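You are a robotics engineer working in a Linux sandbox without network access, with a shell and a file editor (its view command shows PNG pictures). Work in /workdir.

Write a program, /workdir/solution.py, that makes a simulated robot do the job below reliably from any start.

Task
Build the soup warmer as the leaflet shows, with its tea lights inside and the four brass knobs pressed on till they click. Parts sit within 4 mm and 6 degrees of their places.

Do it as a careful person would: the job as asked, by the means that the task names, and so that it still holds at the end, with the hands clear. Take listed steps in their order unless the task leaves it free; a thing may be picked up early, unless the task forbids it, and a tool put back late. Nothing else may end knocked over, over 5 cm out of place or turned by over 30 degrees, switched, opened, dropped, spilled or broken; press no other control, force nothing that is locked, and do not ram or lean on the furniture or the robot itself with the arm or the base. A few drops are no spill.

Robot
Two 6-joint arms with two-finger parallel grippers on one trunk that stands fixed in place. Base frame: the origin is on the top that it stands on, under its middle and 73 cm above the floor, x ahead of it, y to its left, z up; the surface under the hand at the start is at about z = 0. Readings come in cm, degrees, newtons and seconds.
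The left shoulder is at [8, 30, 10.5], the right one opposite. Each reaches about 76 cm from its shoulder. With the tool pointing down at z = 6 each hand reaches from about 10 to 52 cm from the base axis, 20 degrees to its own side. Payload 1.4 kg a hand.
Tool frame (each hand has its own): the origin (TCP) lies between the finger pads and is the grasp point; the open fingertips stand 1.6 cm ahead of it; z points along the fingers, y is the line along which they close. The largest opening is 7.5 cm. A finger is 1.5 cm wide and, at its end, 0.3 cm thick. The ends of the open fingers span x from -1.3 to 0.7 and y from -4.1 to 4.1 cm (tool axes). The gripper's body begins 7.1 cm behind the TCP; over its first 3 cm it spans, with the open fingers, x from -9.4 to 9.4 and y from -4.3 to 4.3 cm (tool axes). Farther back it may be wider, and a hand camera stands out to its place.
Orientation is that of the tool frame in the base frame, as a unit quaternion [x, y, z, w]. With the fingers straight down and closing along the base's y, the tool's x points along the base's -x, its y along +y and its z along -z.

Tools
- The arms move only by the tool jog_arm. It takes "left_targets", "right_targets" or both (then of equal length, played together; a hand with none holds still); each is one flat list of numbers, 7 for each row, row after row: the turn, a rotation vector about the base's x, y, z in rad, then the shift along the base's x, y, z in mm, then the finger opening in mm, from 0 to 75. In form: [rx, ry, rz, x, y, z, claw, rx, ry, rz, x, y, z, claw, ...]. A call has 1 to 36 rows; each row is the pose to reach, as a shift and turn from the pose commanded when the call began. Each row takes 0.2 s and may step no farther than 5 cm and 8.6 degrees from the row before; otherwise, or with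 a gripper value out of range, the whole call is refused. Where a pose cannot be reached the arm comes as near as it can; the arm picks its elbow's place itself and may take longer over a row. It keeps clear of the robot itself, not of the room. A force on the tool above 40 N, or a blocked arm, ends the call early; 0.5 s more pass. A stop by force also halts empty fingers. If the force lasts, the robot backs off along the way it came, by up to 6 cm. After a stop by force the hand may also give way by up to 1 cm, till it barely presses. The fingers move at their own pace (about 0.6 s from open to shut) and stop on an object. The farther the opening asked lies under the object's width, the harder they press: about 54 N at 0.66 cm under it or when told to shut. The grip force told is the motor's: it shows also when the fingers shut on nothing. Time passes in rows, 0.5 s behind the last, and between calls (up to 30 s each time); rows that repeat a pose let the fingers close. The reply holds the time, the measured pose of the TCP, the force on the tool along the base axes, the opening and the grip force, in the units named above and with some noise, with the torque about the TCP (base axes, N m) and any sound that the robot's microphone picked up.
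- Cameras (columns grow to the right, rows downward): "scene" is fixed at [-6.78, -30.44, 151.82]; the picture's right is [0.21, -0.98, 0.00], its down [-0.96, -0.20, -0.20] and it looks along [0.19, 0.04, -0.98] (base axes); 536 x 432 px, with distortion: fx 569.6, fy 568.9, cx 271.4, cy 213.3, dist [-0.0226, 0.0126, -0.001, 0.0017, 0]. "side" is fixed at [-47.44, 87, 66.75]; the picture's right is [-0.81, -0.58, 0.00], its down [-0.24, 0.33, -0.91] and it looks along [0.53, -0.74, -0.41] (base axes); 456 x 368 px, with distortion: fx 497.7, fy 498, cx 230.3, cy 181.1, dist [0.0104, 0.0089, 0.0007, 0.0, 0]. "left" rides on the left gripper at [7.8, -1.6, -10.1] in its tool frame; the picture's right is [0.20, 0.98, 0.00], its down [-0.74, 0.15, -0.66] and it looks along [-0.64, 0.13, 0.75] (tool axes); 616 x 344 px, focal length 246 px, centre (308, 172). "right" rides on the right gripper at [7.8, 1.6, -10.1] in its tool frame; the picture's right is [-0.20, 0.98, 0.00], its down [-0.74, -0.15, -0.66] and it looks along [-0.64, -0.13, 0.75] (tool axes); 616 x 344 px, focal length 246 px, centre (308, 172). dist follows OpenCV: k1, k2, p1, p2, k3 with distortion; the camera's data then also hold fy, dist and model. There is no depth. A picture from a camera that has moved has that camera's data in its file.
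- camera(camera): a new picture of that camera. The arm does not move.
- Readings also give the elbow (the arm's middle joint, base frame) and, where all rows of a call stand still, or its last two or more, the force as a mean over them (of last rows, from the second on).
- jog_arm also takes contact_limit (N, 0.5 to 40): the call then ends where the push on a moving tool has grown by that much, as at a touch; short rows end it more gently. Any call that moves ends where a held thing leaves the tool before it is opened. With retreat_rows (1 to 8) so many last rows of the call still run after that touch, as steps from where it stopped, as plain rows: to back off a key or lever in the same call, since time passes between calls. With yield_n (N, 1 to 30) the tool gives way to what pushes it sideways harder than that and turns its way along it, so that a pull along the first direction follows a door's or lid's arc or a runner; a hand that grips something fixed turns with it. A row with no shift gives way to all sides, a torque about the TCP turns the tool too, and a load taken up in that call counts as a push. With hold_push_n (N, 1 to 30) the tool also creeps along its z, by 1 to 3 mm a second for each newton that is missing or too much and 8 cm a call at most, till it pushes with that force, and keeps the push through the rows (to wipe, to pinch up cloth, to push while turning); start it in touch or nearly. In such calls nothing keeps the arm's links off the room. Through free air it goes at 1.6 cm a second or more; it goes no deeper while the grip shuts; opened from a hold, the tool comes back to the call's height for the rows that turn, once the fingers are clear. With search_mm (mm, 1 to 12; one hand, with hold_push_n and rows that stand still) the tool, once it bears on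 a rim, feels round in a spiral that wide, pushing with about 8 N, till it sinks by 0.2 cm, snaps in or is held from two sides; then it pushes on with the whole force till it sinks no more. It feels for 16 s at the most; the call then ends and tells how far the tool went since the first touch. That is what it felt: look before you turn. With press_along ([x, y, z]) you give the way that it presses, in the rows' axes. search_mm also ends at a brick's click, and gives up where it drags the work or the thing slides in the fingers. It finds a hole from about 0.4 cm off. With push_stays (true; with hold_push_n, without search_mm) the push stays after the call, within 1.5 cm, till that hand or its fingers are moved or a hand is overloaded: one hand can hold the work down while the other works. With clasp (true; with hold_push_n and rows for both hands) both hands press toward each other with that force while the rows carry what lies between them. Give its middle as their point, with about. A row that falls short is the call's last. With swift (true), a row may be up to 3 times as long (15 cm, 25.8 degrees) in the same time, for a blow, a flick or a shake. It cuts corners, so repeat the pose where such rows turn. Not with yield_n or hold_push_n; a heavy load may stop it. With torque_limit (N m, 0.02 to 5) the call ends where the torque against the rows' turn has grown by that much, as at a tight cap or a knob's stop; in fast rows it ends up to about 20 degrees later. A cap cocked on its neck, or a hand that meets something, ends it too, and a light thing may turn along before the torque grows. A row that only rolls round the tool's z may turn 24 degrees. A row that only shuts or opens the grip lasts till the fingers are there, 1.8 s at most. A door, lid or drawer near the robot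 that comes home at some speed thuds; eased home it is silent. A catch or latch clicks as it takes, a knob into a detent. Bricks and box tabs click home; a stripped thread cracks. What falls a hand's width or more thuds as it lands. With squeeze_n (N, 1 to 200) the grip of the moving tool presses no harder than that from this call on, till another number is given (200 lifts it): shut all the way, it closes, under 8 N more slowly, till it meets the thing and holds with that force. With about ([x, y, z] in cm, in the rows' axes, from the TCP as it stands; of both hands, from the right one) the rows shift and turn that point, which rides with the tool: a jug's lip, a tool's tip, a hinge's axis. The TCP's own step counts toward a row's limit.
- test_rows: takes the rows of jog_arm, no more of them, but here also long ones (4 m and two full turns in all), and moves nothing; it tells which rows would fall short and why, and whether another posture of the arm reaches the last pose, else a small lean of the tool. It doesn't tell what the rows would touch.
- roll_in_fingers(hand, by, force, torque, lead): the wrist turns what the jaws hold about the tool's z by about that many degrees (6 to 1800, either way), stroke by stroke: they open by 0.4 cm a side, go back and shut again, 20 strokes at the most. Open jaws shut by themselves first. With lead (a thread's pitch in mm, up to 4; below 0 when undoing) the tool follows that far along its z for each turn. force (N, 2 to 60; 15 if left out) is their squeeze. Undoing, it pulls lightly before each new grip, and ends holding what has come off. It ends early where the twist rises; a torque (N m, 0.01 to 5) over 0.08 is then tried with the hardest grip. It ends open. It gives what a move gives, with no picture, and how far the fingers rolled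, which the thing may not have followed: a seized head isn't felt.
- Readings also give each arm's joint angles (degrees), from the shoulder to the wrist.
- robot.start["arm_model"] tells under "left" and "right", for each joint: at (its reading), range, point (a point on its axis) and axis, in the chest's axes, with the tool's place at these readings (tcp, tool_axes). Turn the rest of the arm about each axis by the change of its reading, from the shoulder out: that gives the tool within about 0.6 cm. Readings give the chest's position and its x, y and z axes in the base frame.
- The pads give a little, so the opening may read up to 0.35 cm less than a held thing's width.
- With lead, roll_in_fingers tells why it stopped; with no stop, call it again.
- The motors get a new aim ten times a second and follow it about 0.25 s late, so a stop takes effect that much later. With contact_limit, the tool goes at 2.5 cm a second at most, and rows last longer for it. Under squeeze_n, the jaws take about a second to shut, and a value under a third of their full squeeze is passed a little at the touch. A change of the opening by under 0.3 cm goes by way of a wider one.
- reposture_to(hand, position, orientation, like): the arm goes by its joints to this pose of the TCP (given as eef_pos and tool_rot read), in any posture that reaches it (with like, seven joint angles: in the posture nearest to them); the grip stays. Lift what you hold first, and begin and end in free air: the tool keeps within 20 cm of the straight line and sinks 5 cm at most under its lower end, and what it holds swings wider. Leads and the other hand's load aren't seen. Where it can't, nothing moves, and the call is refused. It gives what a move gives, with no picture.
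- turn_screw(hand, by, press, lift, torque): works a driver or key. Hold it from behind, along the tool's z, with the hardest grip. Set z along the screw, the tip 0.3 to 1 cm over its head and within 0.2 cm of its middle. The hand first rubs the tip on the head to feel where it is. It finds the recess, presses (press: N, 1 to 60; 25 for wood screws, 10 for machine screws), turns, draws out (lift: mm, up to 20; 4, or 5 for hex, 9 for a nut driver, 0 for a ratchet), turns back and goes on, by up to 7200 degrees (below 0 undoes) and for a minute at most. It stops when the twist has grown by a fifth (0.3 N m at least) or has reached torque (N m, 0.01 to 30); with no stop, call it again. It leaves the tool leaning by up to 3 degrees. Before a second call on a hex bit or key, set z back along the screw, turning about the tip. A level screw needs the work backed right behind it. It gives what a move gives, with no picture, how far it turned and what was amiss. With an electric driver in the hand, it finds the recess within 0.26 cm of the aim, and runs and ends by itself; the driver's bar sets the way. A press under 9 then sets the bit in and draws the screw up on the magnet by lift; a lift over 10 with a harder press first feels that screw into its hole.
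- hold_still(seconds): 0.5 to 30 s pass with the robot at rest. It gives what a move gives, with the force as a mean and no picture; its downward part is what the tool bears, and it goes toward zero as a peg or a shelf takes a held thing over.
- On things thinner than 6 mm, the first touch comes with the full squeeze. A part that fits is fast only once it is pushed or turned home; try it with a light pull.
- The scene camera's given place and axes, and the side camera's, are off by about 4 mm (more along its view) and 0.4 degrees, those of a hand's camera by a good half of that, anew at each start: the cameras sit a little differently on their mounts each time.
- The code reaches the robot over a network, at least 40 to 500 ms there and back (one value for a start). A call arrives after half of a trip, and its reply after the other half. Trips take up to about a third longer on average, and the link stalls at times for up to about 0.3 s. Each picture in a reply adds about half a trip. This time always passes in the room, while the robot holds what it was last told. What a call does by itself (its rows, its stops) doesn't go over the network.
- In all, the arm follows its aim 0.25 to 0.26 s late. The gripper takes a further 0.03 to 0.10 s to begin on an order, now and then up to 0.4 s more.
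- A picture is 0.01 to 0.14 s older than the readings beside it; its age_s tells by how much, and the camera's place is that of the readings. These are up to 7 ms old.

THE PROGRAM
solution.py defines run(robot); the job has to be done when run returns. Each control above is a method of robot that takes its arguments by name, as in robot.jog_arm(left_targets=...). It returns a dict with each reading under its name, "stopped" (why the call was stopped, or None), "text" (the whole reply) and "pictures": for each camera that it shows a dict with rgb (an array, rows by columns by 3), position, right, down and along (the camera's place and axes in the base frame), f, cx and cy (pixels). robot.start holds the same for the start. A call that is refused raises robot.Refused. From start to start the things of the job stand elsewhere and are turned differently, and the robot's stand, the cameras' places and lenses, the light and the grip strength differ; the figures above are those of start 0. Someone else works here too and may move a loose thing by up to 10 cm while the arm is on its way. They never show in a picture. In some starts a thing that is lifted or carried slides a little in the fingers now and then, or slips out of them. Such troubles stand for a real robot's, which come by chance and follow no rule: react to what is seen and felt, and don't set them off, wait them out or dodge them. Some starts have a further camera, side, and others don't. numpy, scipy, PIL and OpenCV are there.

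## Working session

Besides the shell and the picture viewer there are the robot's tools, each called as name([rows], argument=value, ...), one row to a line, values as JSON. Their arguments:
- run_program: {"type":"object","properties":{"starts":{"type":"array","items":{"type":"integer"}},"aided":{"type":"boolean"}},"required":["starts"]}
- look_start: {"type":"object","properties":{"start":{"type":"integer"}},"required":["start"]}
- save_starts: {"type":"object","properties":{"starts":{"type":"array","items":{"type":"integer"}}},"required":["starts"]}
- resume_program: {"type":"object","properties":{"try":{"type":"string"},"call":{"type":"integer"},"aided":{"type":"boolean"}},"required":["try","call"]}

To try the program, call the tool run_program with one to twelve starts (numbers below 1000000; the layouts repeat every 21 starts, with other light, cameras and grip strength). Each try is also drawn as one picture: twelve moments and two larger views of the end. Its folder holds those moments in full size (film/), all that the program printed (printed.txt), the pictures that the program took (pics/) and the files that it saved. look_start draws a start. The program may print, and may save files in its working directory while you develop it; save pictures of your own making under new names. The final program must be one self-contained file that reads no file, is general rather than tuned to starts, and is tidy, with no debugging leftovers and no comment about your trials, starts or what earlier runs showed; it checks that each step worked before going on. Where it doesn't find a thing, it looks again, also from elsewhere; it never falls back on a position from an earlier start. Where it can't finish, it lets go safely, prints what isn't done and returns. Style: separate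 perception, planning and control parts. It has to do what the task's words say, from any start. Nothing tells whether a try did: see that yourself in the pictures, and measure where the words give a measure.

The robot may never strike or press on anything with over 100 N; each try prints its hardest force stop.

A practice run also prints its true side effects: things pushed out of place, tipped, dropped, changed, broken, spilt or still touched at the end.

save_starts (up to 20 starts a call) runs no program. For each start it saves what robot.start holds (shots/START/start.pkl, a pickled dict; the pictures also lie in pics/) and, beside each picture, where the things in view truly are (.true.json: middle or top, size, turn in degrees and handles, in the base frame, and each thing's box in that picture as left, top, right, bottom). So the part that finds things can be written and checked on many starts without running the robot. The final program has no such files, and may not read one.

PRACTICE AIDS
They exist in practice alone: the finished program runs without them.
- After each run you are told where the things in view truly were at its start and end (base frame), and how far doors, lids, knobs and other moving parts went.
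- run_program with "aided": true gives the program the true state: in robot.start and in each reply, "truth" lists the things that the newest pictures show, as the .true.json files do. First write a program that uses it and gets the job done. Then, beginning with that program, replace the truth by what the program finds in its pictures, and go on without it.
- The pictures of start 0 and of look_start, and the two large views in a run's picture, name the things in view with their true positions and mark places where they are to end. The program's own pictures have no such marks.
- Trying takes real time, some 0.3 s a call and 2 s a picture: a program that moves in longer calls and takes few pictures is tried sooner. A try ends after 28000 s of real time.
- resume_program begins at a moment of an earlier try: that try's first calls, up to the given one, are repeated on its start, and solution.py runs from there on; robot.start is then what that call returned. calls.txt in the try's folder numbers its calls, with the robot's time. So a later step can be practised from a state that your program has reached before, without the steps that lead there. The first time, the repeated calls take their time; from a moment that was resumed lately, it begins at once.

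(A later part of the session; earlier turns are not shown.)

```bash
cd /workdir; cat src/40_survey.py src/50_kinematics.py
```

```text
# =====================================================================================
# PERCEPTION: finding things on a map of the table that is laid out from the pictures
# =====================================================================================

CELL = 0.3
MAP = np.stack(np.meshgrid(np.arange(-6, 66, CELL), np.arange(-80, 80, CELL), [0.0], indexing="ij"), -1)[:, :, 0]

# What marks a round kind out: the weights of log red, green and blue in its cue, five radii from its core
# outward, the cue's fall across its edge, the unevenness that it may have, and its excess over the table.
Sign = namedtuple("Sign", "weights radii fall unevenness excess least")
SIGNS = {CUPS: Sign((1, -1, 0), (1.2, 1.6, 2.0, 2.6, 3.2), 0.25, 2, 0.3, 0.55),
         LIGHTS: Sign((-2.5, 0, 3.5), (0.7, 1.1, 1.5, 1.9, 2.3), 0.15, 0.3, 0, 0.7),
         KNOBS: Sign((0, 1, -1), (0, 0.3, 0.6, 1.3, 1.8), 0.25, 2, 0.3, 0.7)}


def lay_flat(view, image, heights, hiders=()):
    """A map of an image of the view as if all things lay at these heights, and where on it the view can tell."""
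    points = MAP + UP * np.asarray(heights)[..., None]
    steep = np.linalg.norm((points - view.eye)[..., :2], axis=-1) < 1.5 * (view.eye[2] - points[..., 2])
    seen = np.zeros(MAP.shape[:2], bool)
    seen[steep] = view.sees(points[steep], hiders)
    return sample(image, view.project(points)), seen


def mean_under(values, seen, stencil, share):
    """The mean of the seen values under a stencil at each cell; not-a-number where too few are seen."""
    stencil = stencil.astype(np.float32) / stencil.sum()
    total, weight = (cv2.filter2D(layer, -1, stencil, borderType=cv2.BORDER_CONSTANT) for layer in (values * seen, seen))
    return total / np.where(weight > share, weight, np.nan)


def peaks(scores, least, spacing):
    """The cells at which the scores peak, the highest first."""
    scores, found = np.nan_to_num(scores, nan=-9), []
    while len(found) < 10 and scores.max() > least:
        found.append(np.unravel_index(scores.argmax(), scores.shape))
        scores[np.linalg.norm(MAP - MAP[found[-1]], axis=-1) < spacing] = -9
    return found


def seek(views, shape, height, cue, yaws, band, spacing=15):
    """Poses at which the shape's cross-section at a height stands out from a band round it, the best first."""
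    layers = [lay_flat(view, view.cue(cue), height) for view in views]
    seen = sum(layer[1].astype(np.float32) for layer in layers)
    values, seen = sum(layer[0] * layer[1] for layer in layers) / np.maximum(seen, 1), np.minimum(seen, 1)
    reach = math.ceil((shape.radius + band[1]) / CELL)
    points = np.mgrid[-reach:reach + 1, -reach:reach + 1, 0:1][..., 0].transpose(1, 2, 0) * CELL
    level = np.clip(0, shape.low[2] + 0.1, shape.high[2] - 0.1)
    scores = []
    for yaw in yaws:
        distances = shape.distance(carry(pose(UP * level, yaw=-yaw), points.reshape(-1, 3))).reshape(points.shape[:2])
        inside, round_it = distances < CELL / 2, (distances > band[0]) & (distances < band[1])
        scores.append(np.nan_to_num(mean_under(values, seen, inside, 0.6) - mean_under(values, seen, round_it, 0.5), nan=-9))
    best, turns = np.max(scores, 0), np.argmax(scores, 0)
    return [pose(MAP[cell] + UP * (height - level), yaw=yaws[turns[cell]]) for cell in peaks(best, 0.05, spacing)]


def find(views, shape, guesses, hiders=()):
    """The level pose near one of the first guesses at which the shape's edges show best, or None."""
    fits = [fit(shape, guess, views, (1, 1, 0.01, 0.01, 0.01, 3), 5, hiders) for guess in guesses[:3]]
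    fits = [found for found in fits if found.support > 0.55 and found.count > 120]
    return max(fits, key=lambda found: found.support).frame if fits else None


def spot_scores(logs, bare, sign):
    """How much each cell of a map of log colours looks like the middle of a round part.

    Bare marks the cells of the table itself. The score is not-a-number where too little is seen.
    """
    values, rays = logs @ np.float32(sign.weights), []
    for way in circle(12):
        core, inner, edge, beyond, outer = (
            cv2.warpAffine(values, np.c_[np.eye(2), -way[1::-1] * radius / CELL], values.shape[::-1], borderValue=np.nan)
            for radius in sign.radii)
        fall = np.fmax(edge - outer, (inner + edge - beyond - outer) / 2)
        rays.append(np.clip(fall / sign.fall, -0.5, 1) - np.minimum(abs(core - inner) / sign.unevenness, 1))
    count = np.isfinite(rays).sum(0)
    scores = np.nansum(rays, 0) / np.sqrt(12 * np.where(count < 7, np.nan, count))
    if bare.sum() > 300:
        cores = mean_under(np.nan_to_num(values), np.float32(np.isfinite(values)), np.ones((5, 5)), 0.01)
        scores -= np.clip((np.median(values[bare]) + sign.excess - cores) / 0.3, 0, 1)
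    return scores


class Chart:
    """Keeps the world's list of round parts up to date with every picture of the table."""

    def __init__(self, world):
        self.world, self.rejected, self.lenience = world, [], 0
        self.scores = {kind: np.full(MAP.shape[:2], np.nan) for kind in SIGNS}

    def add(self, view, trust):
        """Blends a view in; trust is its share against what was seen before."""
        world, ground = self.world, self.world.ground(MAP)
        hiders = [solid for solid in world.hiders() if not isinstance(solid[0], Lathe)] + world.built()
        colours, seen = lay_flat(view, view.colours, ground + 1.5, hiders)
        seen &= world.on_table(MAP, 0.5)
        logs = np.where(seen[..., None], np.log(np.maximum(colours, 0) + 15), np.float32(np.nan))
        for kind, old in self.scores.items():
            if world.empty_seats(kind):
                new = np.where(world.on_table(MAP, 2), spot_scores(logs, seen & (ground == 0), SIGNS[kind]), np.nan)
                self.scores[kind] = np.where(np.isnan(old), new, np.where(np.isnan(new), old, old + trust * (new - old)))
        self.list_spots()

    def forget(self, thing):
        """Notes that a part is not at its place any more."""
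        self.world.loose = [other for other in self.world.loose if other is not thing]
        if thing.kind.round:
            self.scores[thing.kind][np.linalg.norm((MAP - thing.frame[:3, 3])[..., :2], axis=-1) < 1.8] = 0
            self.list_spots()

    def reject(self, thing):
        """Notes that a spot turned out to hold no such part; the second time it is given up."""
        self.rejected.append(thing)
        self.forget(thing)

    def unseen(self, kind, place):
        """The share of the table round a place that no picture has shown."""
        near = (np.linalg.norm(MAP - place, axis=-1) < 12) & self.world.on_table(MAP, 2)
        return np.isnan(self.scores[kind][near]).mean()

    def list_spots(self):
        """Lists the likeliest spots of each kind, as many as there are parts still to be found."""
        world = self.world
        world.loose = [thing for thing in world.loose if thing.examined or not thing.kind.round]
        for kind, scores in self.scores.items():
            for cell in peaks(scores, SIGNS[kind].least - self.lenience, 2.5):
                frame = resting(kind, MAP[cell], np.eye(3), world)
                room = min(shape.distance(carry(inverse(other), frame[None, :3, 3]))[0] for shape, other in world.hiders())
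                misses = sum(thing.kind is kind and apart(frame, thing.frame) < 2.5 for thing in self.rejected)
                if room > 0.4 * kind.shape.high[0] and misses < 2 and len(world.of_kind(kind)) < len(world.empty_seats(kind)):
                    world.loose.append(Thing(kind, frame))


def resting(kind, place, attitude, world):
    """The pose of a round part that rests at a place on the table in some attitude."""
    height = world.ground(np.array([place]))[0] - (kind.shape.skin @ attitude[2]).min()
    return pose((place[0], place[1], height), attitude)


def fit_round(thing, views, world):
    """Fits a round part near where it was spotted, trying every way in which it can stand, lean or lie."""
    hiders, fits = world.hiders(thing), []
    leans = [(0, 1, 0.04), (22, 6, 0)] + [(180, 1, 0.02), (90, 8, 0), (158, 4, -0.02)] * (thing.kind is KNOBS)
    for lean, count, favour in leans:
        for way in circle(count):
            guess = resting(thing.kind, thing.frame[:3, 3], turn(way * lean * DEG), world)
            slack = 0.01 if count == 1 else 12
            found = fit(thing.kind.shape, guess, views, (0.7, 0.7, 0.5, slack, slack, 0.01), 20, hiders)
            fits.append((found.support + favour, found))
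    return max(fits, key=lambda pair: pair[0])[1]


def fit_level(thing, views, world):
    """Fits a tile or the grate, which rests level near where it was seen."""
    shape, hiders = thing.kind.shape, world.hiders(thing)
    rough = fit(shape, thing.frame, views, (1.5, 1.5, 0.01, 0.01, 0.01, 3), 20, hiders)
    return fit(shape, rough.frame, views, (0.3, 0.3, 0.3, 0.3, 0.3, 1), 5, hiders)


def levelled(frame, height):
    return pose((*frame[:2, 3], height), yaw=yaw_of(frame))


def find_base(views):
    """The base's pose as the views show it, or None."""
    guesses = seek(views, BASE_HULL, 1.3, "dark", np.arange(0, 180, 6) * DEG, (0.6, 2))
    return find(views, BASE, [levelled(guess, 0) for guess in guesses])


def find_grate(views):
    return find(views, GRATE, seek(views, GRATE, 2.4, "grey", np.arange(0, 180, 3) * DEG, (0.5, 1.4)))


def find_stock(views, world):
    """Enters the grate, the rack of tiles, the boards under them and the leaflet; tells whether all were found."""
    grate = find_grate(views)
    rack = find(views, RACK, seek(views, RACK, 3.7, "grey", np.arange(-120, -59, 3) * DEG, (1.7, 2.5)))
    if grate is None or rack is None:
        return False
    world.loose.append(Thing(GRATES, grate))
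    world.loose += [Thing(LONG_TILES if half > 7 else SHORT_TILES, rack @ pose((x, y, 0))) for x, y, half in RACK_PLACES]
    world.boards = [fit(BOARD, pose((frame[0, 3] - 6, frame[1, 3], 0)), views, (0.5, 0.5, 0.01, 0.01, 0.01, 1), 3).frame
                    for frame in (grate, rack)]
    world.middle = (world.boards[0][:3, 3] + world.boards[1][:3, 3]) / 2
    world.fixtures = [(CLIPS, rack), (LEAFLET, pose(world.middle + (15.5, 0, 0), LEAFLET_LEAN))]
    return True


def refit_board(board, views, world):
    found = fit(BOARD, board, views, (0.3, 0.3, 0.05, 0.01, 0.01, 0.3), 12, world.hiders())
    return levelled(found.frame, 0) if found.support > 0.5 and found.count > 25 else board


def refit_base(view, world, part):
    """The base's pose as one close view shows it past a part (shape, frame), or None; the world follows."""
    for spread, reach in ((0.3, 8), (1, 20)):
        found = fit(BASE, world.base, [view], np.array([1, 1, 0.7, 1, 1, 2]) * spread, reach, world.parts() + [part])
        if found.support > 0.45:
            world.base = levelled(found.frame, 0)
            return found.frame
    return None


def fit_held(shape, held, view, tool, world):
    """A held part's pose in the tool's frame, allowing that it may have slid or swung between the pads."""
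    hiders = [(BASE, world.base)]
    found = fit(shape, tool @ held, [view], (0.12, 0.12, 0.12, 1, 2, 1), 5, hiders, tool)
    slid = fit(shape, tool @ held, [view], (0.6, 0.12, 0.6, 1, 8, 1), 20, hiders, tool)
    return inverse(tool) @ (slid if slid.support > found.support + 0.1 else found).frame


def shows_seated(view, world, kind, seat):
    """Whether a view shows a part of this kind at a seat, which is given in the base's frame."""
    base = refit_base(view, world, (kind.shape, world.base @ seat))
    if base is None:
        return False
    found = fit(kind.shape, base @ seat, [view], (0.2, 0.2, 0.2, 3, 3, 0.01 if kind.round else 1), 8,
                [(BASE, base)] + [solid for solid in world.built() if not isinstance(solid[0], Lathe)])
    error = gap(base @ seat, found.frame)
    return found.support > 0.55 and found.count > (40 if kind.round else 120) and (
        norm(error[:3]) < 0.3 and norm(error[3:]) < 4.5 * DEG)


def highest_foot(kind, frame):
    """How high the higher end of a part is over its seat, given its pose in the seat's frame."""
    return carry(frame, [kind.shape.high * (x, y, 0) for x, y in CORNERS])[:, 2].max() if not kind.round else frame[2, 3]


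# =====================================================================================
# THE ROBOT'S BUILD: kinematics, the hand's shape and the correction of the readings
# =====================================================================================

MOUNTS = {"left": pose([7.81, -1.62, -9.98], turn(np.radians([-34.39, -27.98, 74.65]))),
          "right": pose([7.81, 1.62, -10.14], turn(np.radians([-29.5, -36.28, 96.78])))}
FINGER_TIP = np.array([(0.95, 0, 1.3), (0.5, 0, 1.6), (-0.4, 0, 1.45), (-1.7, 0, -0.45), (-3.0, 0, -2.2), (1.2, 0, -1.9),
                       (0.95, 0.25, 1.3), (0.5, 0.25, 1.6), (-0.4, 0.25, 1.45), (-3.0, 0.75, -2.2), (1.2, 0.7, -1.9)])
FINGER_ROOT = np.array([(-3.0, 0, -2.2), (1.2, 0, -1.9), (-3.0, 0.75, -2.2), (1.2, 0.7, -1.9), (1.0, 2.45, -5.3),
                        (-4.5, 2.4, -5.3), (1.0, 2.45, -7.0), (1.0, 0, -7.0), (-9.0, 0, -6.6), (-9.0, 2.4, -6.6)])


def hand_view(picture, hand, opening):
    """A view from a hand's camera with the fingers and the gripper's body masked."""
    view = View(picture)
    told, view.frame = view.frame, MOUNTS[hand]
    for side, part in itertools.product((-1, 1), (FINGER_TIP, FINGER_ROOT)):
        view.cover((part + (0, opening / 2, 0)) * (1, side, 1), 5)
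    view.cover(np.array([(x, y * 6.0, z) for x in (1.2, -9) for y in (-1, 1) for z in (-6.3, -7.5)]), 5)
    view.frame = told
    return view


def hand_balls(hand, opening):
    """Balls (x, y, z, radius) in the tool's frame that fill the fingers, the gripper and its camera."""
    balls = []
    for z, back, thickness in ((1.4, -0.5, 0.3), (0.8, -0.9, 0.35), (0.1, -1.4, 0.45), (-0.8, -2.0, 0.6),
                               (-1.8, -2.8, 0.8), (-3.0, -3.6, 1.4), (-4.3, -4.6, 2.1), (-5.8, -7.6, 2.6)):
        radius = thickness / 2
        for x in np.linspace(back + radius, 1.0 - radius, max(3, round((1.0 - back) / max(0.7, 1.5 * radius)))):
            balls += [(x, side * (opening / 2 + radius), z, radius) for side in (-1, 1)]
    balls += [(x, y, -8.0, 1.6) for x in (-7.8, -5.2, -2.6, 0) for y in (-3.2, -1.1, 1.1, 3.2)]
    balls += [(-4.4, 0, z, 3.6) for z in (-11.5, -14, -16.6)]
    side = np.sign(MOUNTS[hand][1, 3])
    return np.array(balls + [(x, side * x / 5, -11, 1.3) for x in (1.5, 3.5, 5.5)] + [(8.6, side * 1.7, -10.9, 2.1)])


def held_balls(shape, held):
    """Balls that fill a part held at that pose in the tool's frame."""
    radius = min(shape.high - shape.low) / 2
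    spans = [np.linspace(low + radius, high - radius, 1 + math.ceil((high - low - 2 * radius - 0.01) / 1.5))
             for low, high in zip(shape.low, shape.high)]
    points = np.array(list(itertools.product(*spans)))
    points = points[shape.distance(points) < 0]
    return np.c_[carry(held, points), np.full(len(points), radius)]


def link_balls(places):
    """Centres and radii of balls along the upper arm (the first six), the forearm and the wrist."""
    shoulder, elbow, wrist, hub = places.transpose(1, 0, 2)
    centres = [shoulder + (elbow - shoulder) * share for share in np.linspace(0, 1, 6)]
    centres += [elbow + (wrist - elbow) * share for share in np.linspace(0.2, 1, 5)] + [(wrist + hub) / 2]
    return np.stack(centres, 1), np.array([5.0, 4.4, 3.8, 3.8, 4.0, 4.8, 4.0, 3.5, 3.5, 3.5, 4.0, 3.8])


def body_balls(limb, joints, balls):
    """Centres and radii of all the balls of an arm, the hand's first."""
    tools, places = limb.forward(joints)
    links, radii = link_balls(places)
    hand = balls[:, :3] @ tools[:, :3, :3].transpose(0, 2, 1) + tools[:, None, :3, 3]
    return np.concatenate([hand, links], 1), np.r_[balls[:, 3], radii]


class Chain:
    """One arm as its motors tell it: a swivel, three parallel joints, a side swing and a roll."""

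    JOINTS = [0, 1, 3, 4, 5, 6]
    SQUARE = np.radians([0, 0, 90, 90, 90, 0])

    def __init__(self, model, chest):
        self.limits = np.radians(model["range"])[self.JOINTS]
        points, axes = np.array(model["point"])[self.JOINTS] + chest, unit(np.array(model["axis"])[self.JOINTS])
        tool = pose(np.array(model["tcp"]) + chest, Rotation.from_matrix(np.array(model["tool_axes"]).T).as_matrix())
        for i, change in enumerate(self.SQUARE - np.radians(model["at"])[self.JOINTS]):
            move = pose(points[i], turn(axes[i] * change)) @ pose(-points[i])
            points[i + 1:], axes[i + 1:], tool = carry(move, points[i + 1:]), axes[i + 1:] @ move[:3, :3].T, move @ tool
        self.signs = np.sign([axes[0, 2], axes[1, 1], axes[2, 1], axes[3, 1], axes[4, 0], axes[5, 2]])
        self.foot = np.array([points[0, 0], points[0, 1], 0.0])
        hub = np.array([points[5, 0], points[5, 1], points[4, 2]])
        self.links = np.diff([self.foot, points[1], points[2], points[3], hub], axis=0) * (1, 0, 1)
        self.down = tool_rotation(0, 0)
        self.hub = self.down.T @ (hub - tool[:3, 3])

    def _frames(self, joints):
        angles = (np.atleast_2d(joints) - self.SQUARE) * self.signs
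        swivel, pitches = axis_turns(2, angles[:, 0]), np.cumsum(angles[:, 1:4], axis=1)
        frames = [swivel] + [swivel @ axis_turns(1, pitches[:, i]) for i in range(3)]
        places = self.foot + np.cumsum([frame @ link for frame, link in zip(frames, self.links)], axis=0)
        tools = np.tile(np.eye(4), (len(angles), 1, 1))
        tools[:, :3, :3] = frames[3] @ axis_turns(0, angles[:, 4]) @ axis_turns(2, angles[:, 5]) @ self.down
        tools[:, :3, 3] = places[3] - tools[:, :3, :3] @ self.hub
        return tools, places, frames[3]

    def forward(self, joints):
        """Tool poses, and the places of shoulder, elbow, wrist and hub, for rows of joint angles."""
        tools, places, _ = self._frames(joints)
        return tools, places.transpose(1, 0, 2)

    def loads(self, joints):
        """Gravity's torque (N m) on each joint."""
        tools, places, wrist = self._frames(joints)
        centres = [(places[0] + places[1]) / 2, (places[1] + places[2]) / 2, places[3], tools[:, :3] @ (-4, 0, -11, 1)]
        torques = np.zeros((len(tools), 6))
        for i, axis in enumerate((1, 1, 1, 0)):
            moment = sum(weight * (centre - places[i]) for weight, centre in zip((14, 10, 4.5, 10)[i:], centres[i:]))
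            torques[:, i + 1] = (np.cross(UP, moment) * wrist[:, :, axis]).sum(1) / 100
        return torques * self.signs

    def solve(self, tools):
        """Joint angles for a stack of tool poses (not-a-number where the arm is too short)."""
        tools = np.reshape(tools, (-1, 4, 4))
        hub = tools[:, :3, 3] + tools[:, :3, :3] @ self.hub - self.foot
        swivel = np.arctan2(hub[:, 1], hub[:, 0])
        rest = axis_turns(2, -swivel) @ tools[:, :3, :3] @ self.down.T
        swing, total = -np.arcsin(np.clip(rest[:, 1, 2], -1, 1)), np.arctan2(rest[:, 0, 2], rest[:, 2, 2])
        roll = np.arctan2(rest[:, 1, 0], rest[:, 1, 1])
        riser, upper, fore, drop = self.links[:, 2] + 1j * self.links[:, 0]
        wrist = hub[:, 2] + 1j * np.hypot(hub[:, 0], hub[:, 1]) - riser - drop * np.exp(1j * total)
        cosine = (abs(wrist) ** 2 - abs(upper) ** 2 - abs(fore) ** 2) / (2 * abs(upper) * abs(fore))
        elbow = np.arccos(np.where(abs(cosine) < 1, cosine, np.nan)) - np.angle(fore / upper)
        shoulder = np.angle(wrist) - np.angle(upper + fore * np.exp(1j * elbow))
        return np.c_[swivel, shoulder, elbow, total - shoulder - elbow, swing, roll] * self.signs + self.SQUARE

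    def margin(self, joints):
        """How far each posture is from the nearest joint limit."""
        joints = np.atleast_2d(joints)
        return np.nan_to_num(np.minimum(joints - self.limits[:, 0], self.limits[:, 1] - joints).min(1), nan=-9.0)


class Limb:
    """One arm as it truly is: the chain with corrections learnt from its camera's sightings of the base.

    The corrections are the joints' offsets, their give under load, the camera's seat and the foot's place.
    """

    PRIOR = np.r_[np.radians([0] * 6 + [0, 0.07, 0.05, 0.5, 0.6, 0]), np.zeros(10), -0.6 * DEG]
    SPREAD = np.r_[np.radians([1, 1, 1.5, 2.5, 1.5, 2, 0.01, 0.05, 0.05, 0.2, 0.2, 0.01]),
                   [0.2] * 3, [0.3 * DEG] * 3, [1.5, 1.0, 0.4], [0.4 * DEG] * 2]
    JITTER = np.diag(np.r_[[0.04] * 3, [0.1 * DEG] * 3] ** 2)

    def __init__(self, hand, chain):
        self.hand, self.chain, self.sightings = hand, chain, []
        self.adopt(np.zeros(len(self.PRIOR)))

    def adopt(self, values):
        self.values, self.offsets, self.give = values, values[:6], values[6:12]
        self.mount = nudged(MOUNTS[self.hand], values[12:18])
        self.stand = pose(self.chain.foot + values[18:21], turn(np.r_[values[21:], 0])) @ pose(-self.chain.foot)

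    def forward(self, joints):
        tools, places = self.chain.forward(joints + self.offsets + self.give * self.chain.loads(joints))
        return self.stand @ tools, carry(self.stand, places)

    def tool(self, joints):
        return self.forward(joints)[0][0]

    def solve(self, tools):
        joints = self.chain.solve(inverse(self.stand) @ tools) - self.offsets
        return joints - self.give * self.chain.loads(joints)

    def note(self, joints, camera, found):
        """Keeps a fit of the base that was made with the camera taken to be at that pose."""
        scatter = np.linalg.inv(found.information + np.eye(6) * 1e-3) * 4 + self.JITTER
        self.sightings.append((joints, inverse(camera) @ found.frame, np.linalg.cholesky(np.linalg.inv(scatter)).T))

    def misfits(self, base):
        if not self.sightings:
            return np.zeros(0)
        joints, seen, weights = map(np.array, zip(*self.sightings))
        frames = self.forward(joints)[0] @ self.mount @ seen
        return np.ravel([weight @ gap(base, frame) for weight, frame in zip(weights, frames)])


def calibrate(limbs, base):
    """Fits the arms' corrections and the base's place on the table to all sightings; gives that place."""
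    spread = np.r_[np.tile(Limb.SPREAD, len(limbs)), 0.4, 0.4, 2 * DEG]
    values = prior = np.r_[np.tile(Limb.PRIOR, len(limbs)), base[:2, 3], yaw_of(base)]

    def misfits(trial):
        for limb, share in zip(limbs, np.split(trial[:-3], len(limbs))):
            limb.adopt(share)
        return np.concatenate([limb.misfits(pose((*trial[-3:-1], 0), yaw=trial[-1])) for limb in limbs])

    for _ in range(3):
        errors = misfits(values)
        slopes = np.transpose([misfits(values + step * 0.01) - errors for step in np.diag(spread)]) / 0.01
        step, drift = np.zeros(len(values)), (values - prior) / spread
        for scale in (100, 10, 4, 3):
            weighted = slopes.T / (1 + ((errors + slopes @ step) / scale) ** 2)
            step = -np.linalg.solve(weighted @ slopes + np.eye(len(values)), weighted @ errors + drift)
        values = values + step * spread
    misfits(values)
    return pose((*values[-3:-1], 0), yaw=values[-1])
```

```bash
cd /workdir; cat src/60_planning.py src/70_control.py
```

```text
# =====================================================================================
# PLANNING: clearance, paths, viewpoints and grasps
# =====================================================================================

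Move = namedtuple("Move", "cost hand thing grip pick place index")

HOVER = 3.5
FOLDED, RESTING = np.radians([0, -35, 115, 80, 90, 0]), np.radians([0, -20, 100, 85, 90, 0])
SWIVEL = np.eye(6)[0] * DEG


def ball_gaps(centres, radii, others, other_radii):
    distances = np.linalg.norm(centres[:, :, None] - others[..., None, :, :], axis=-1)
    return (distances - radii[:, None] - other_radii).min((1, 2))


def rise(tools):
    """The way up that lies in the plane of the fingers."""
    closing = tools[..., :3, 1]
    return unit(UP - closing * closing[..., 2:])


def raised(tools, height):
    tools = np.array(tools)
    tools[..., :3, 3] += rise(tools) * height
    return tools


class Planner:
    """Plans for one arm at a time, while the other one rests."""

    FAR = 3.0
    PACE = np.array([35, 35, 25, 20, 20, 12])

    def __init__(self, limbs, world):
        self.limbs, self.world = limbs, world
        self.random = np.random.default_rng(0)
        self.barred = {hand: [] for hand in HANDS}
        self.rests = {hand: FOLDED for hand in HANDS}
        self.daring = 0

    def choose_rests(self):
        """Each arm rests folded, and swung as far outward as there is room."""
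        for hand in HANDS:
            postures = RESTING + np.outer(np.arange(0, -76, -5), SWIVEL)
            free = self.clearance(hand, postures, hand_balls(hand, 7.5)) > 2
            self.rests[hand] = postures[max(0, np.cumprod(free).sum() - 1)]

    def self_clearance(self, hand, joints, centres, radii):
        """How far postures are from those in which the robot would meet itself, or has refused to go."""
        count, other = len(radii) - 12, self.limbs[HANDS[hand == "left"]]
        least = ball_gaps(centres[:, :count], radii[:count], centres[:, count:count + 6], radii[count:count + 6]) - 0.5
        least = np.minimum(least, np.linalg.norm(centres[:, count + 5, :2], axis=1) - 15.5)
        close = np.linalg.norm(centres[:, 0] - other.chain.foot, axis=1) < 45
        if close.any():
            resting, sizes = body_balls(other, self.rests[other.hand][None], hand_balls(other.hand, 7.5)[-38::3])
            least[close] = np.minimum(least[close], ball_gaps(centres[close, ::-2], radii[::-2], resting[0], sizes) - 2.5)
        for posture in self.barred[hand]:
            least = np.minimum(least, 0.5 * np.linalg.norm((joints - posture) * self.PACE, axis=1) - 2.5)
        return least

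    def clearance(self, hand, joints, balls, without=None):
        """The least distance of the arm from anything else, for each posture."""
        limb = self.limbs[hand]
        centres, radii = body_balls(limb, joints, balls)
        gaps = centres[..., 2] - radii
        low, high = centres.min((0, 1)), centres.max((0, 1))
        solids = [(shape, limb.stand @ frame, 0.5) for shape, frame in self.world.body]
        for shape, frame, margin in solids + [(*solid, 0) for solid in self.world.obstacles(without)]:
            middle = frame[:3, 3]
            if norm(np.clip(middle, low, high) - middle) > shape.radius + 2 * self.FAR:
                continue
            local = carry(inverse(frame), centres)
            near = np.maximum(shape.low - local, local - shape.high).max(2) - radii < self.FAR
            if shape is ARM_FOOT:
                near[:, len(balls):] = False
            sizes = np.broadcast_to(radii, near.shape)[near]
            gaps[near] = np.minimum(gaps[near], shape.distance(local[near]) - sizes - margin)
        return np.minimum(np.minimum(self.self_clearance(hand, joints, centres, radii), gaps.min(1)), self.FAR)

    def rate(self, hand, tools, balls, heights=(0,), needed=0.1, without=None):
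        """A cost for each tool pose, endless unless the hand can be there and at these heights over it."""
        limb, costs = self.limbs[hand], np.zeros(len(tools))
        for height in heights:
            joints = limb.solve(raised(tools, height))
            margin = limb.chain.margin(joints)
            costs[margin < 3 * DEG] = np.inf
            able = np.isfinite(costs)
            if not able.any():
                break
            joints, margin = joints[able], margin[able]
            room = self.clearance(hand, joints, balls, without)
            strain = 0.5 * (joints[:, 4] - 90 * DEG) ** 2 + 0.1 * joints[:, 5] ** 2 + 2 * np.exp(-margin / (6 * DEG))
            strain += 2 * np.exp(-joints[:, 2] / (15 * DEG))
            costs[able] += np.where(room < needed - self.daring, np.inf, strain + 2 * np.exp((needed - np.maximum(room, -1)) / 0.4)) / len(heights)
        return costs

    def path(self, hand, start, goal, balls, without=None):
        """Postures that lead from start to goal in straight runs of the joints, or None."""
        limb, nodes = self.limbs[hand], [start, goal]
        for end in (start, goal):
            tool = limb.tool(end)
            inward = unit((limb.chain.foot - tool[:3, 3]) * (1, 1, 0))
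            for up, back in ((3, 0), (6, 0), (11, 0), (4, 4), (8, 5), (13, 10), (8, -5)):
                nodes.append(limb.solve(shifted(tool, UP * up + inward * back))[0])
            for bend in ((-35, 115, 80), (-10, 95, 65), (10, 80, 55), (0, 70, 50)):
                nodes += [np.r_[end[0], np.radians(bend), 90 * DEG, roll] for roll in (0, end[5])]
        low, high = np.sort([start[0], goal[0]]) + (-0.3, 0.3)
        nodes += list(self.random.uniform(np.r_[low, np.radians([-35, 55, 30, 65, -90])],
                                          np.r_[high, np.radians([25, 120, 85, 115, 90])], (40, 6)))
        nodes = np.array(nodes)
        nodes = nodes[(limb.chain.margin(nodes) > 2 * DEG) | (np.arange(len(nodes)) < 2)]
        rooms = self.clearance(hand, nodes, balls, without)
        nodes = nodes[(rooms > min(1.5, *rooms[:2])) | (np.arange(len(nodes)) < 2)]
        lengths = np.linalg.norm((nodes[:, None] - nodes[None]) * self.PACE, axis=2)
        costs, checked = lengths + 4, set()

        def is_free(a, b):
            postures = np.linspace(nodes[a], nodes[b], 2 + int(lengths[a, b] / 1.2))
            runs = [np.linalg.norm((postures - nodes[end]) * self.PACE, axis=1) for end in (0, 1)]
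            needed = np.minimum(1.8, np.minimum(rooms[0] + 0.12 * runs[0], rooms[1] + 0.12 * runs[1]) - 0.1)
            return (self.clearance(hand, postures, balls, without) >= needed).all()

        while len(checked) < 400:
            before = dijkstra(costs, indices=0, return_predecessors=True)[1]
            if before[1] < 0:
                break
            route = [1]
            while route[0]:
                route.insert(0, before[route[0]])
            for a, b in zip(route, route[1:]):
                fresh = (a, b) not in checked
                checked.add((a, b))
                if fresh and not is_free(a, b):
                    costs[a, b] = costs[b, a] = np.inf
                    break
            else:
                return nodes[route[1:]]
        return None

    def viewpoints(self, hand, target, ranges, marks, without=None):
        """Postures whose camera looks at target past the open fingers: their costs, joints and camera places.

        The cost grows with the range and with the share of the marks (points) that are hidden.
        """
        limb = self.limbs[hand]
        choices = np.array(list(itertools.product(np.arange(0, 360, 20), (-15, 0, 15, 30, 45), ranges)))
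        tools = np.array([pose(target, tool_rotation(heading * DEG, pitch * DEG)) @ pose((0.12 * (5 - way), 0, -way))
                          for heading, pitch, way in choices])
        costs = self.rate(hand, tools, hand_balls(hand, 7.5), needed=1.5)
        costs += choices[:, 2] / ranges[0] + (choices[:, 1] / 40) ** 2
        able = np.isfinite(costs)
        costs, tools = costs[able], tools[able]
        eyes = (tools @ limb.mount)[:, :3, 3]
        hidden = np.zeros((len(eyes), len(marks)), bool)
        for shape, frame in self.world.hiders(without):
            if norm(frame[:3, 3] - target) < shape.radius + 15:
                for i, mark in enumerate(carry(inverse(frame), marks)):
                    hidden[:, i] |= shape.hides(mark, carry(inverse(frame), eyes))
        return costs + (8 * hidden.mean(1) if len(marks) else 0), limb.solve(tools), eyes

    def placings(self, hand, frames, tool_grips, opening, heights, without=None):
        """For each grip the least cost of holding a part at one of the frames, and the frame that gives it."""
        tools = (frames[None] @ tool_grips[:, None]).reshape(-1, 4, 4)
        costs = 2 * (1 + tools[:, 2, 2]) + 4 * tools[:, 2, 1] ** 2
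        costs[(abs(tools[:, 2, 1]) > 0.55) | (tools[:, 2, 2] > -0.4)] = np.inf
        able = np.isfinite(costs)
        if able.any():
            costs[able] += self.rate(hand, tools[able], hand_balls(hand, opening), heights, without=without)
        costs = costs.reshape(len(tool_grips), -1)
        return costs.min(1), frames[costs.argmin(1)]

    def picks(self, hand, thing, tool_grips):
        kind = thing.kind
        return self.placings(hand, thing.frame @ kind.spins, tool_grips, kind.opening, (0, HOVER / 2, HOVER + 0.5), thing)

    def seatings(self, hand, kind, index, tool_grips):
        heights = (kind.drop, (kind.drop + kind.entry) / 2, kind.entry + 2)
        return self.placings(hand, self.world.seat(kind, index) @ kind.spins, tool_grips, kind.width + 0.8, heights)

    def direct_moves(self, things, indices):
        """The ways in which one hand can take one of the things straight to one of these seats, best first."""
        kind, moves = things[0].kind, []
        leverage = 0.3 * np.linalg.norm(kind.grips[:, :2, 3], axis=1) + 2 * (kind.grips[:, 2] @ (0.2, 0, 1, 1))
        for hand in HANDS:
            picks = {thing: self.picks(hand, thing, kind.grips) for thing in things}
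            if not any(np.isfinite(costs).any() for costs, _ in picks.values()):
                continue
            for index in indices:
                costs, places = self.seatings(hand, kind, index, kind.grips)
                for thing, (pick_costs, frames) in picks.items():
                    total = pick_costs + costs + leverage
                    best = total.argmin()
                    if np.isfinite(total[best]):
                        moves.append(Move(total[best], hand, thing, kind.grips[best], frames[best], places[best], index))
        return sorted(moves, key=lambda move: move.cost)

    def free_spots(self, thing):
        """Level places with room all round to set the thing down, the handiest first."""
        spots = np.array([(x, y, 0) for x in range(12, 42, 3) for y in range(-57, 58, 3)], float)
        spots[:, 2] = self.world.ground(spots)
        radius = norm(thing.kind.shape.high[:2])
        spots = spots[self.world.on_table(spots, 10) & (spots[:, 2] < PLATE_TOP)]
        level = (self.world.ground(spots[:, None] + circle(8) * (radius + 1)) == spots[:, 2:]).all(1)
        room = np.min([shape.distance(carry(inverse(frame), spots + UP * 1.5))
                       for shape, frame in self.world.hiders(thing)], axis=0) - radius
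        reach = np.array([np.linalg.norm(spots - limb.chain.foot, axis=1) for limb in self.limbs.values()])
        costs = abs(reach - 27).min(0) / 8 + abs(spots[:, 1] - self.world.base[1, 3] / 2) / 12 - np.minimum(room, 8)
        chosen = []
        for i in np.argsort(costs):
            if level[i] and room[i] > 1.5 and all(norm(spots[i] - other) > 5 for other in chosen):
                chosen.append(spots[i])
        return chosen

    def settings(self, hand, thing, spot, lean, tool_grips):
        """The costs and poses for letting go of a round thing just over a spot, its axis leaning that much."""
        attitude = turn([0, lean, 0])
        attitude = pose(UP * (0.15 - (thing.kind.shape.skin @ attitude[2]).min()), attitude)
        return self.placings(hand, pose(spot) @ thing.kind.spins @ attitude, tool_grips, thing.kind.opening, (0, HOVER), thing)

    def set_downs(self, thing, leans):
        """Moves that put a round thing on a free spot, one spot after another."""
        tool_grips = TURNING_GRIPS if tilt_of(thing.frame) > 50 * DEG else thing.kind.grips
        picks = {hand: self.picks(hand, thing, tool_grips) for hand in HANDS}
        for spot in self.free_spots(thing)[:30]:
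            moves = []
            for (hand, (pick_costs, frames)), lean in itertools.product(picks.items(), leans):
                usable = np.flatnonzero(np.isfinite(pick_costs))
                if len(usable):
                    costs, places = self.settings(hand, thing, spot, lean * DEG, tool_grips[usable])
                    total = costs + pick_costs[usable] + abs(wrap(lean, 90)) / 10
                    best = total.argmin()
                    moves.append(Move(total[best], hand, thing, tool_grips[usable[best]], frames[usable[best]], places[best], None))
            yield from sorted((move for move in moves if np.isfinite(move.cost)), key=lambda move: move.cost)[:1]

    def detour(self, thing, indices, may_lay=True):
        """A move that stands the thing where it can go on to a seat, or else lays it on its side on the way there."""
        turning = tilt_of(thing.frame) > 50 * DEG
        for move in self.set_downs(thing, (0, -10, 10) if turning else (0,)):
            onward = self.direct_moves([Thing(thing.kind, pointed(move.place, UP))], indices)
            if onward and onward[0].cost < 3:
                return move._replace(cost=move.cost + onward[0].cost)
        for move in self.set_downs(thing, (90, -90, 100, -100)) if turning and may_lay else ():
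            onward = self.detour(Thing(thing.kind, pointed(move.place, unit(move.place[:3, 2] * (1, 1, 0)))), indices, False)
            if onward:
                return move._replace(cost=move.cost + onward.cost)
        return None

    def best_move(self, things, indices):
        moves = self.direct_moves(things, indices)
        if not things[0].kind.round:
            pairs = [(a.cost + b.cost, a) for a, b in itertools.combinations(moves, 2)
                     if a.thing is not b.thing and a.index != b.index]
            return min(pairs, key=lambda pair: pair[0])[1] if pairs else next(iter(moves), None)
        for thing in things if not moves or moves[0].cost > 3 else ():
            detour = self.detour(thing, indices)
            if detour:
                return detour if not moves or detour.cost < moves[0].cost - 0.3 else moves[0]
        return next(iter(moves), None)

    def next_move(self, things, indices):
        """The best move toward filling one of these seats, if need be one that brushes past things; or None."""
        for daring in (0, 0.3):
            self.daring = daring
            move = self.best_move(things, indices)
            if move:
                return move
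        return None


# =====================================================================================
# CONTROL: one arm's moves, corrected by its readings
# =====================================================================================

class Trouble(Exception):
    """A step did not go as planned."""


class NoWay(Trouble):
    """A move was found to be impossible before it began."""


def ramp(rows):
    """Shares of a way that gather speed at first and lose it at last, no step being over 1 / rows."""
    count = max(1, math.ceil(rows)) + 2
    speeds = np.minimum(np.minimum(np.arange(count), np.arange(count)[::-1]) + 1, 3)
    return np.cumsum(speeds) / speeds.sum()


class Arm:
    """Takes true tool poses and joint angles; "told" poses are those that the motors report."""

    ROW_SHIFT, ROW_TURN = 3.5, 7.5 * DEG

    def __init__(self, robot, limb):
        self.robot, self.limb, self.hand = robot, limb, limb.hand
        self.reading, self.opening, self.clicked = robot.start, 7.5, False

    def read(self, name):
        return self.reading[f"{self.hand}_{name}"]

    @property
    def told(self):
        return pose(self.read("eef_pos"), Rotation.from_quat(self.read("tool_rot")).as_matrix())

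    @property
    def joints(self):
        return self.limb.chain.solve(self.told)[0]

    @property
    def tool(self):
        return self.limb.tool(self.joints)

    @property
    def width(self):
        return self.read("grip_width")

    def targets(self, steps):
        rows = [np.r_[step[3:], 10 * step[:3], 10 * self.opening] for step in steps]
        return {f"{self.hand}_targets": np.ravel(rows).tolist()}

    def jog(self, steps, may_stop=False, **options):
        """Plays steps from where the tool is."""
        try:
            self.reading = self.robot.jog_arm(**self.targets(steps), **options)
        except self.robot.Refused as refusal:
            raise Trouble(f"a move of the {self.hand} arm was refused") from refusal
        self.clicked |= any(sound in str(self.reading.get("heard")) for sound in ("snap", "click"))
        if self.reading["stopped"] and not may_stop:
            raise Trouble(f"the {self.hand} arm {self.reading['stopped']}")

    def first_refused(self, route):
        """The first posture along a route in which the robot says that it would meet itself, or None."""
        legs = [self.joints, *route]
        postures = np.vstack([np.linspace(a, b, 1 + 36 // len(route))[1:] for a, b in zip(legs, legs[1:])])
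        try:
            reply = self.robot.test_rows(**self.targets([gap(self.told, tool) for tool in self.limb.chain.forward(postures)[0]]))
        except self.robot.Refused:
            return None
        row = re.search(r"\(row (\d+): the arm would meet", reply["text"])
        return postures[int(row[1]) - 1] if row else None

    def step_to(self, tool):
        joints = self.limb.solve(tool)
        if self.limb.chain.margin(joints)[0] < -DEG:
            raise Trouble("a pose is out of reach")
        return gap(self.told, self.limb.chain.forward(joints)[0][0])

    def sweep(self, goal):
        """Runs the joints straight to a posture."""
        for _ in range(4):
            start, told = self.joints, self.told
            tools = self.limb.chain.forward(np.linspace(start, goal, 9))[0]
            steps = np.array([gap(a, b) for a, b in zip(tools, tools[1:])])
            rows = 8 * max(np.linalg.norm(steps[:, :3], axis=1).max() / self.ROW_SHIFT,
                           np.linalg.norm(steps[:, 3:], axis=1).max() / self.ROW_TURN)
            share = min(1, 22 / max(rows, 1))
            tools = self.limb.chain.forward(start + ramp(rows * share)[:, None] * share * (goal - start))[0]
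            self.jog([gap(told, tool) for tool in tools])
            if share == 1:
                break

    def glide(self, tool, pace=2.0, **options):
        """Moves the tool in a straight line at pace cm a row."""
        step = self.step_to(tool)
        rows = max(norm(step[:3]) / pace, norm(step[3:]) / self.ROW_TURN)
        self.jog(ramp(min(rows, 34))[:, None] * step if rows > 1 else [step], **options)

    def settle(self, tool, tolerance=0.06, tries=4):
        """Works the tool onto a pose against the joints' friction and sag."""
        for _ in range(tries):
            step = self.step_to(tool)
            if max(norm(step[:3] * (1, 1, 0.5)), 8 * norm(step[3:])) < tolerance:
                break
            self.glide(tool)

    def rise(self, height):
        """Lifts the tool by that much, or as far as the arm can; a part that it leaves behind may halt it once."""
        tools = raised(np.array([self.tool] * 4), height * np.array([[1], [0.75], [0.5], [0.25]]))
        for tool in tools[self.limb.chain.margin(self.limb.solve(tools)) > 0][:1]:
            self.glide(tool, may_stop=True)
            if self.reading["stopped"]:
                self.glide(tool)

    def fingers(self, opening, **options):
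        self.opening = opening
        self.jog([np.zeros(6)], may_stop=True, **options)

    def press(self, force):
        """Pushes straight down for a moment."""
        self.jog([np.zeros(6)] * 10, may_stop=True, hold_push_n=force, press_along=[0, 0, -1])
```

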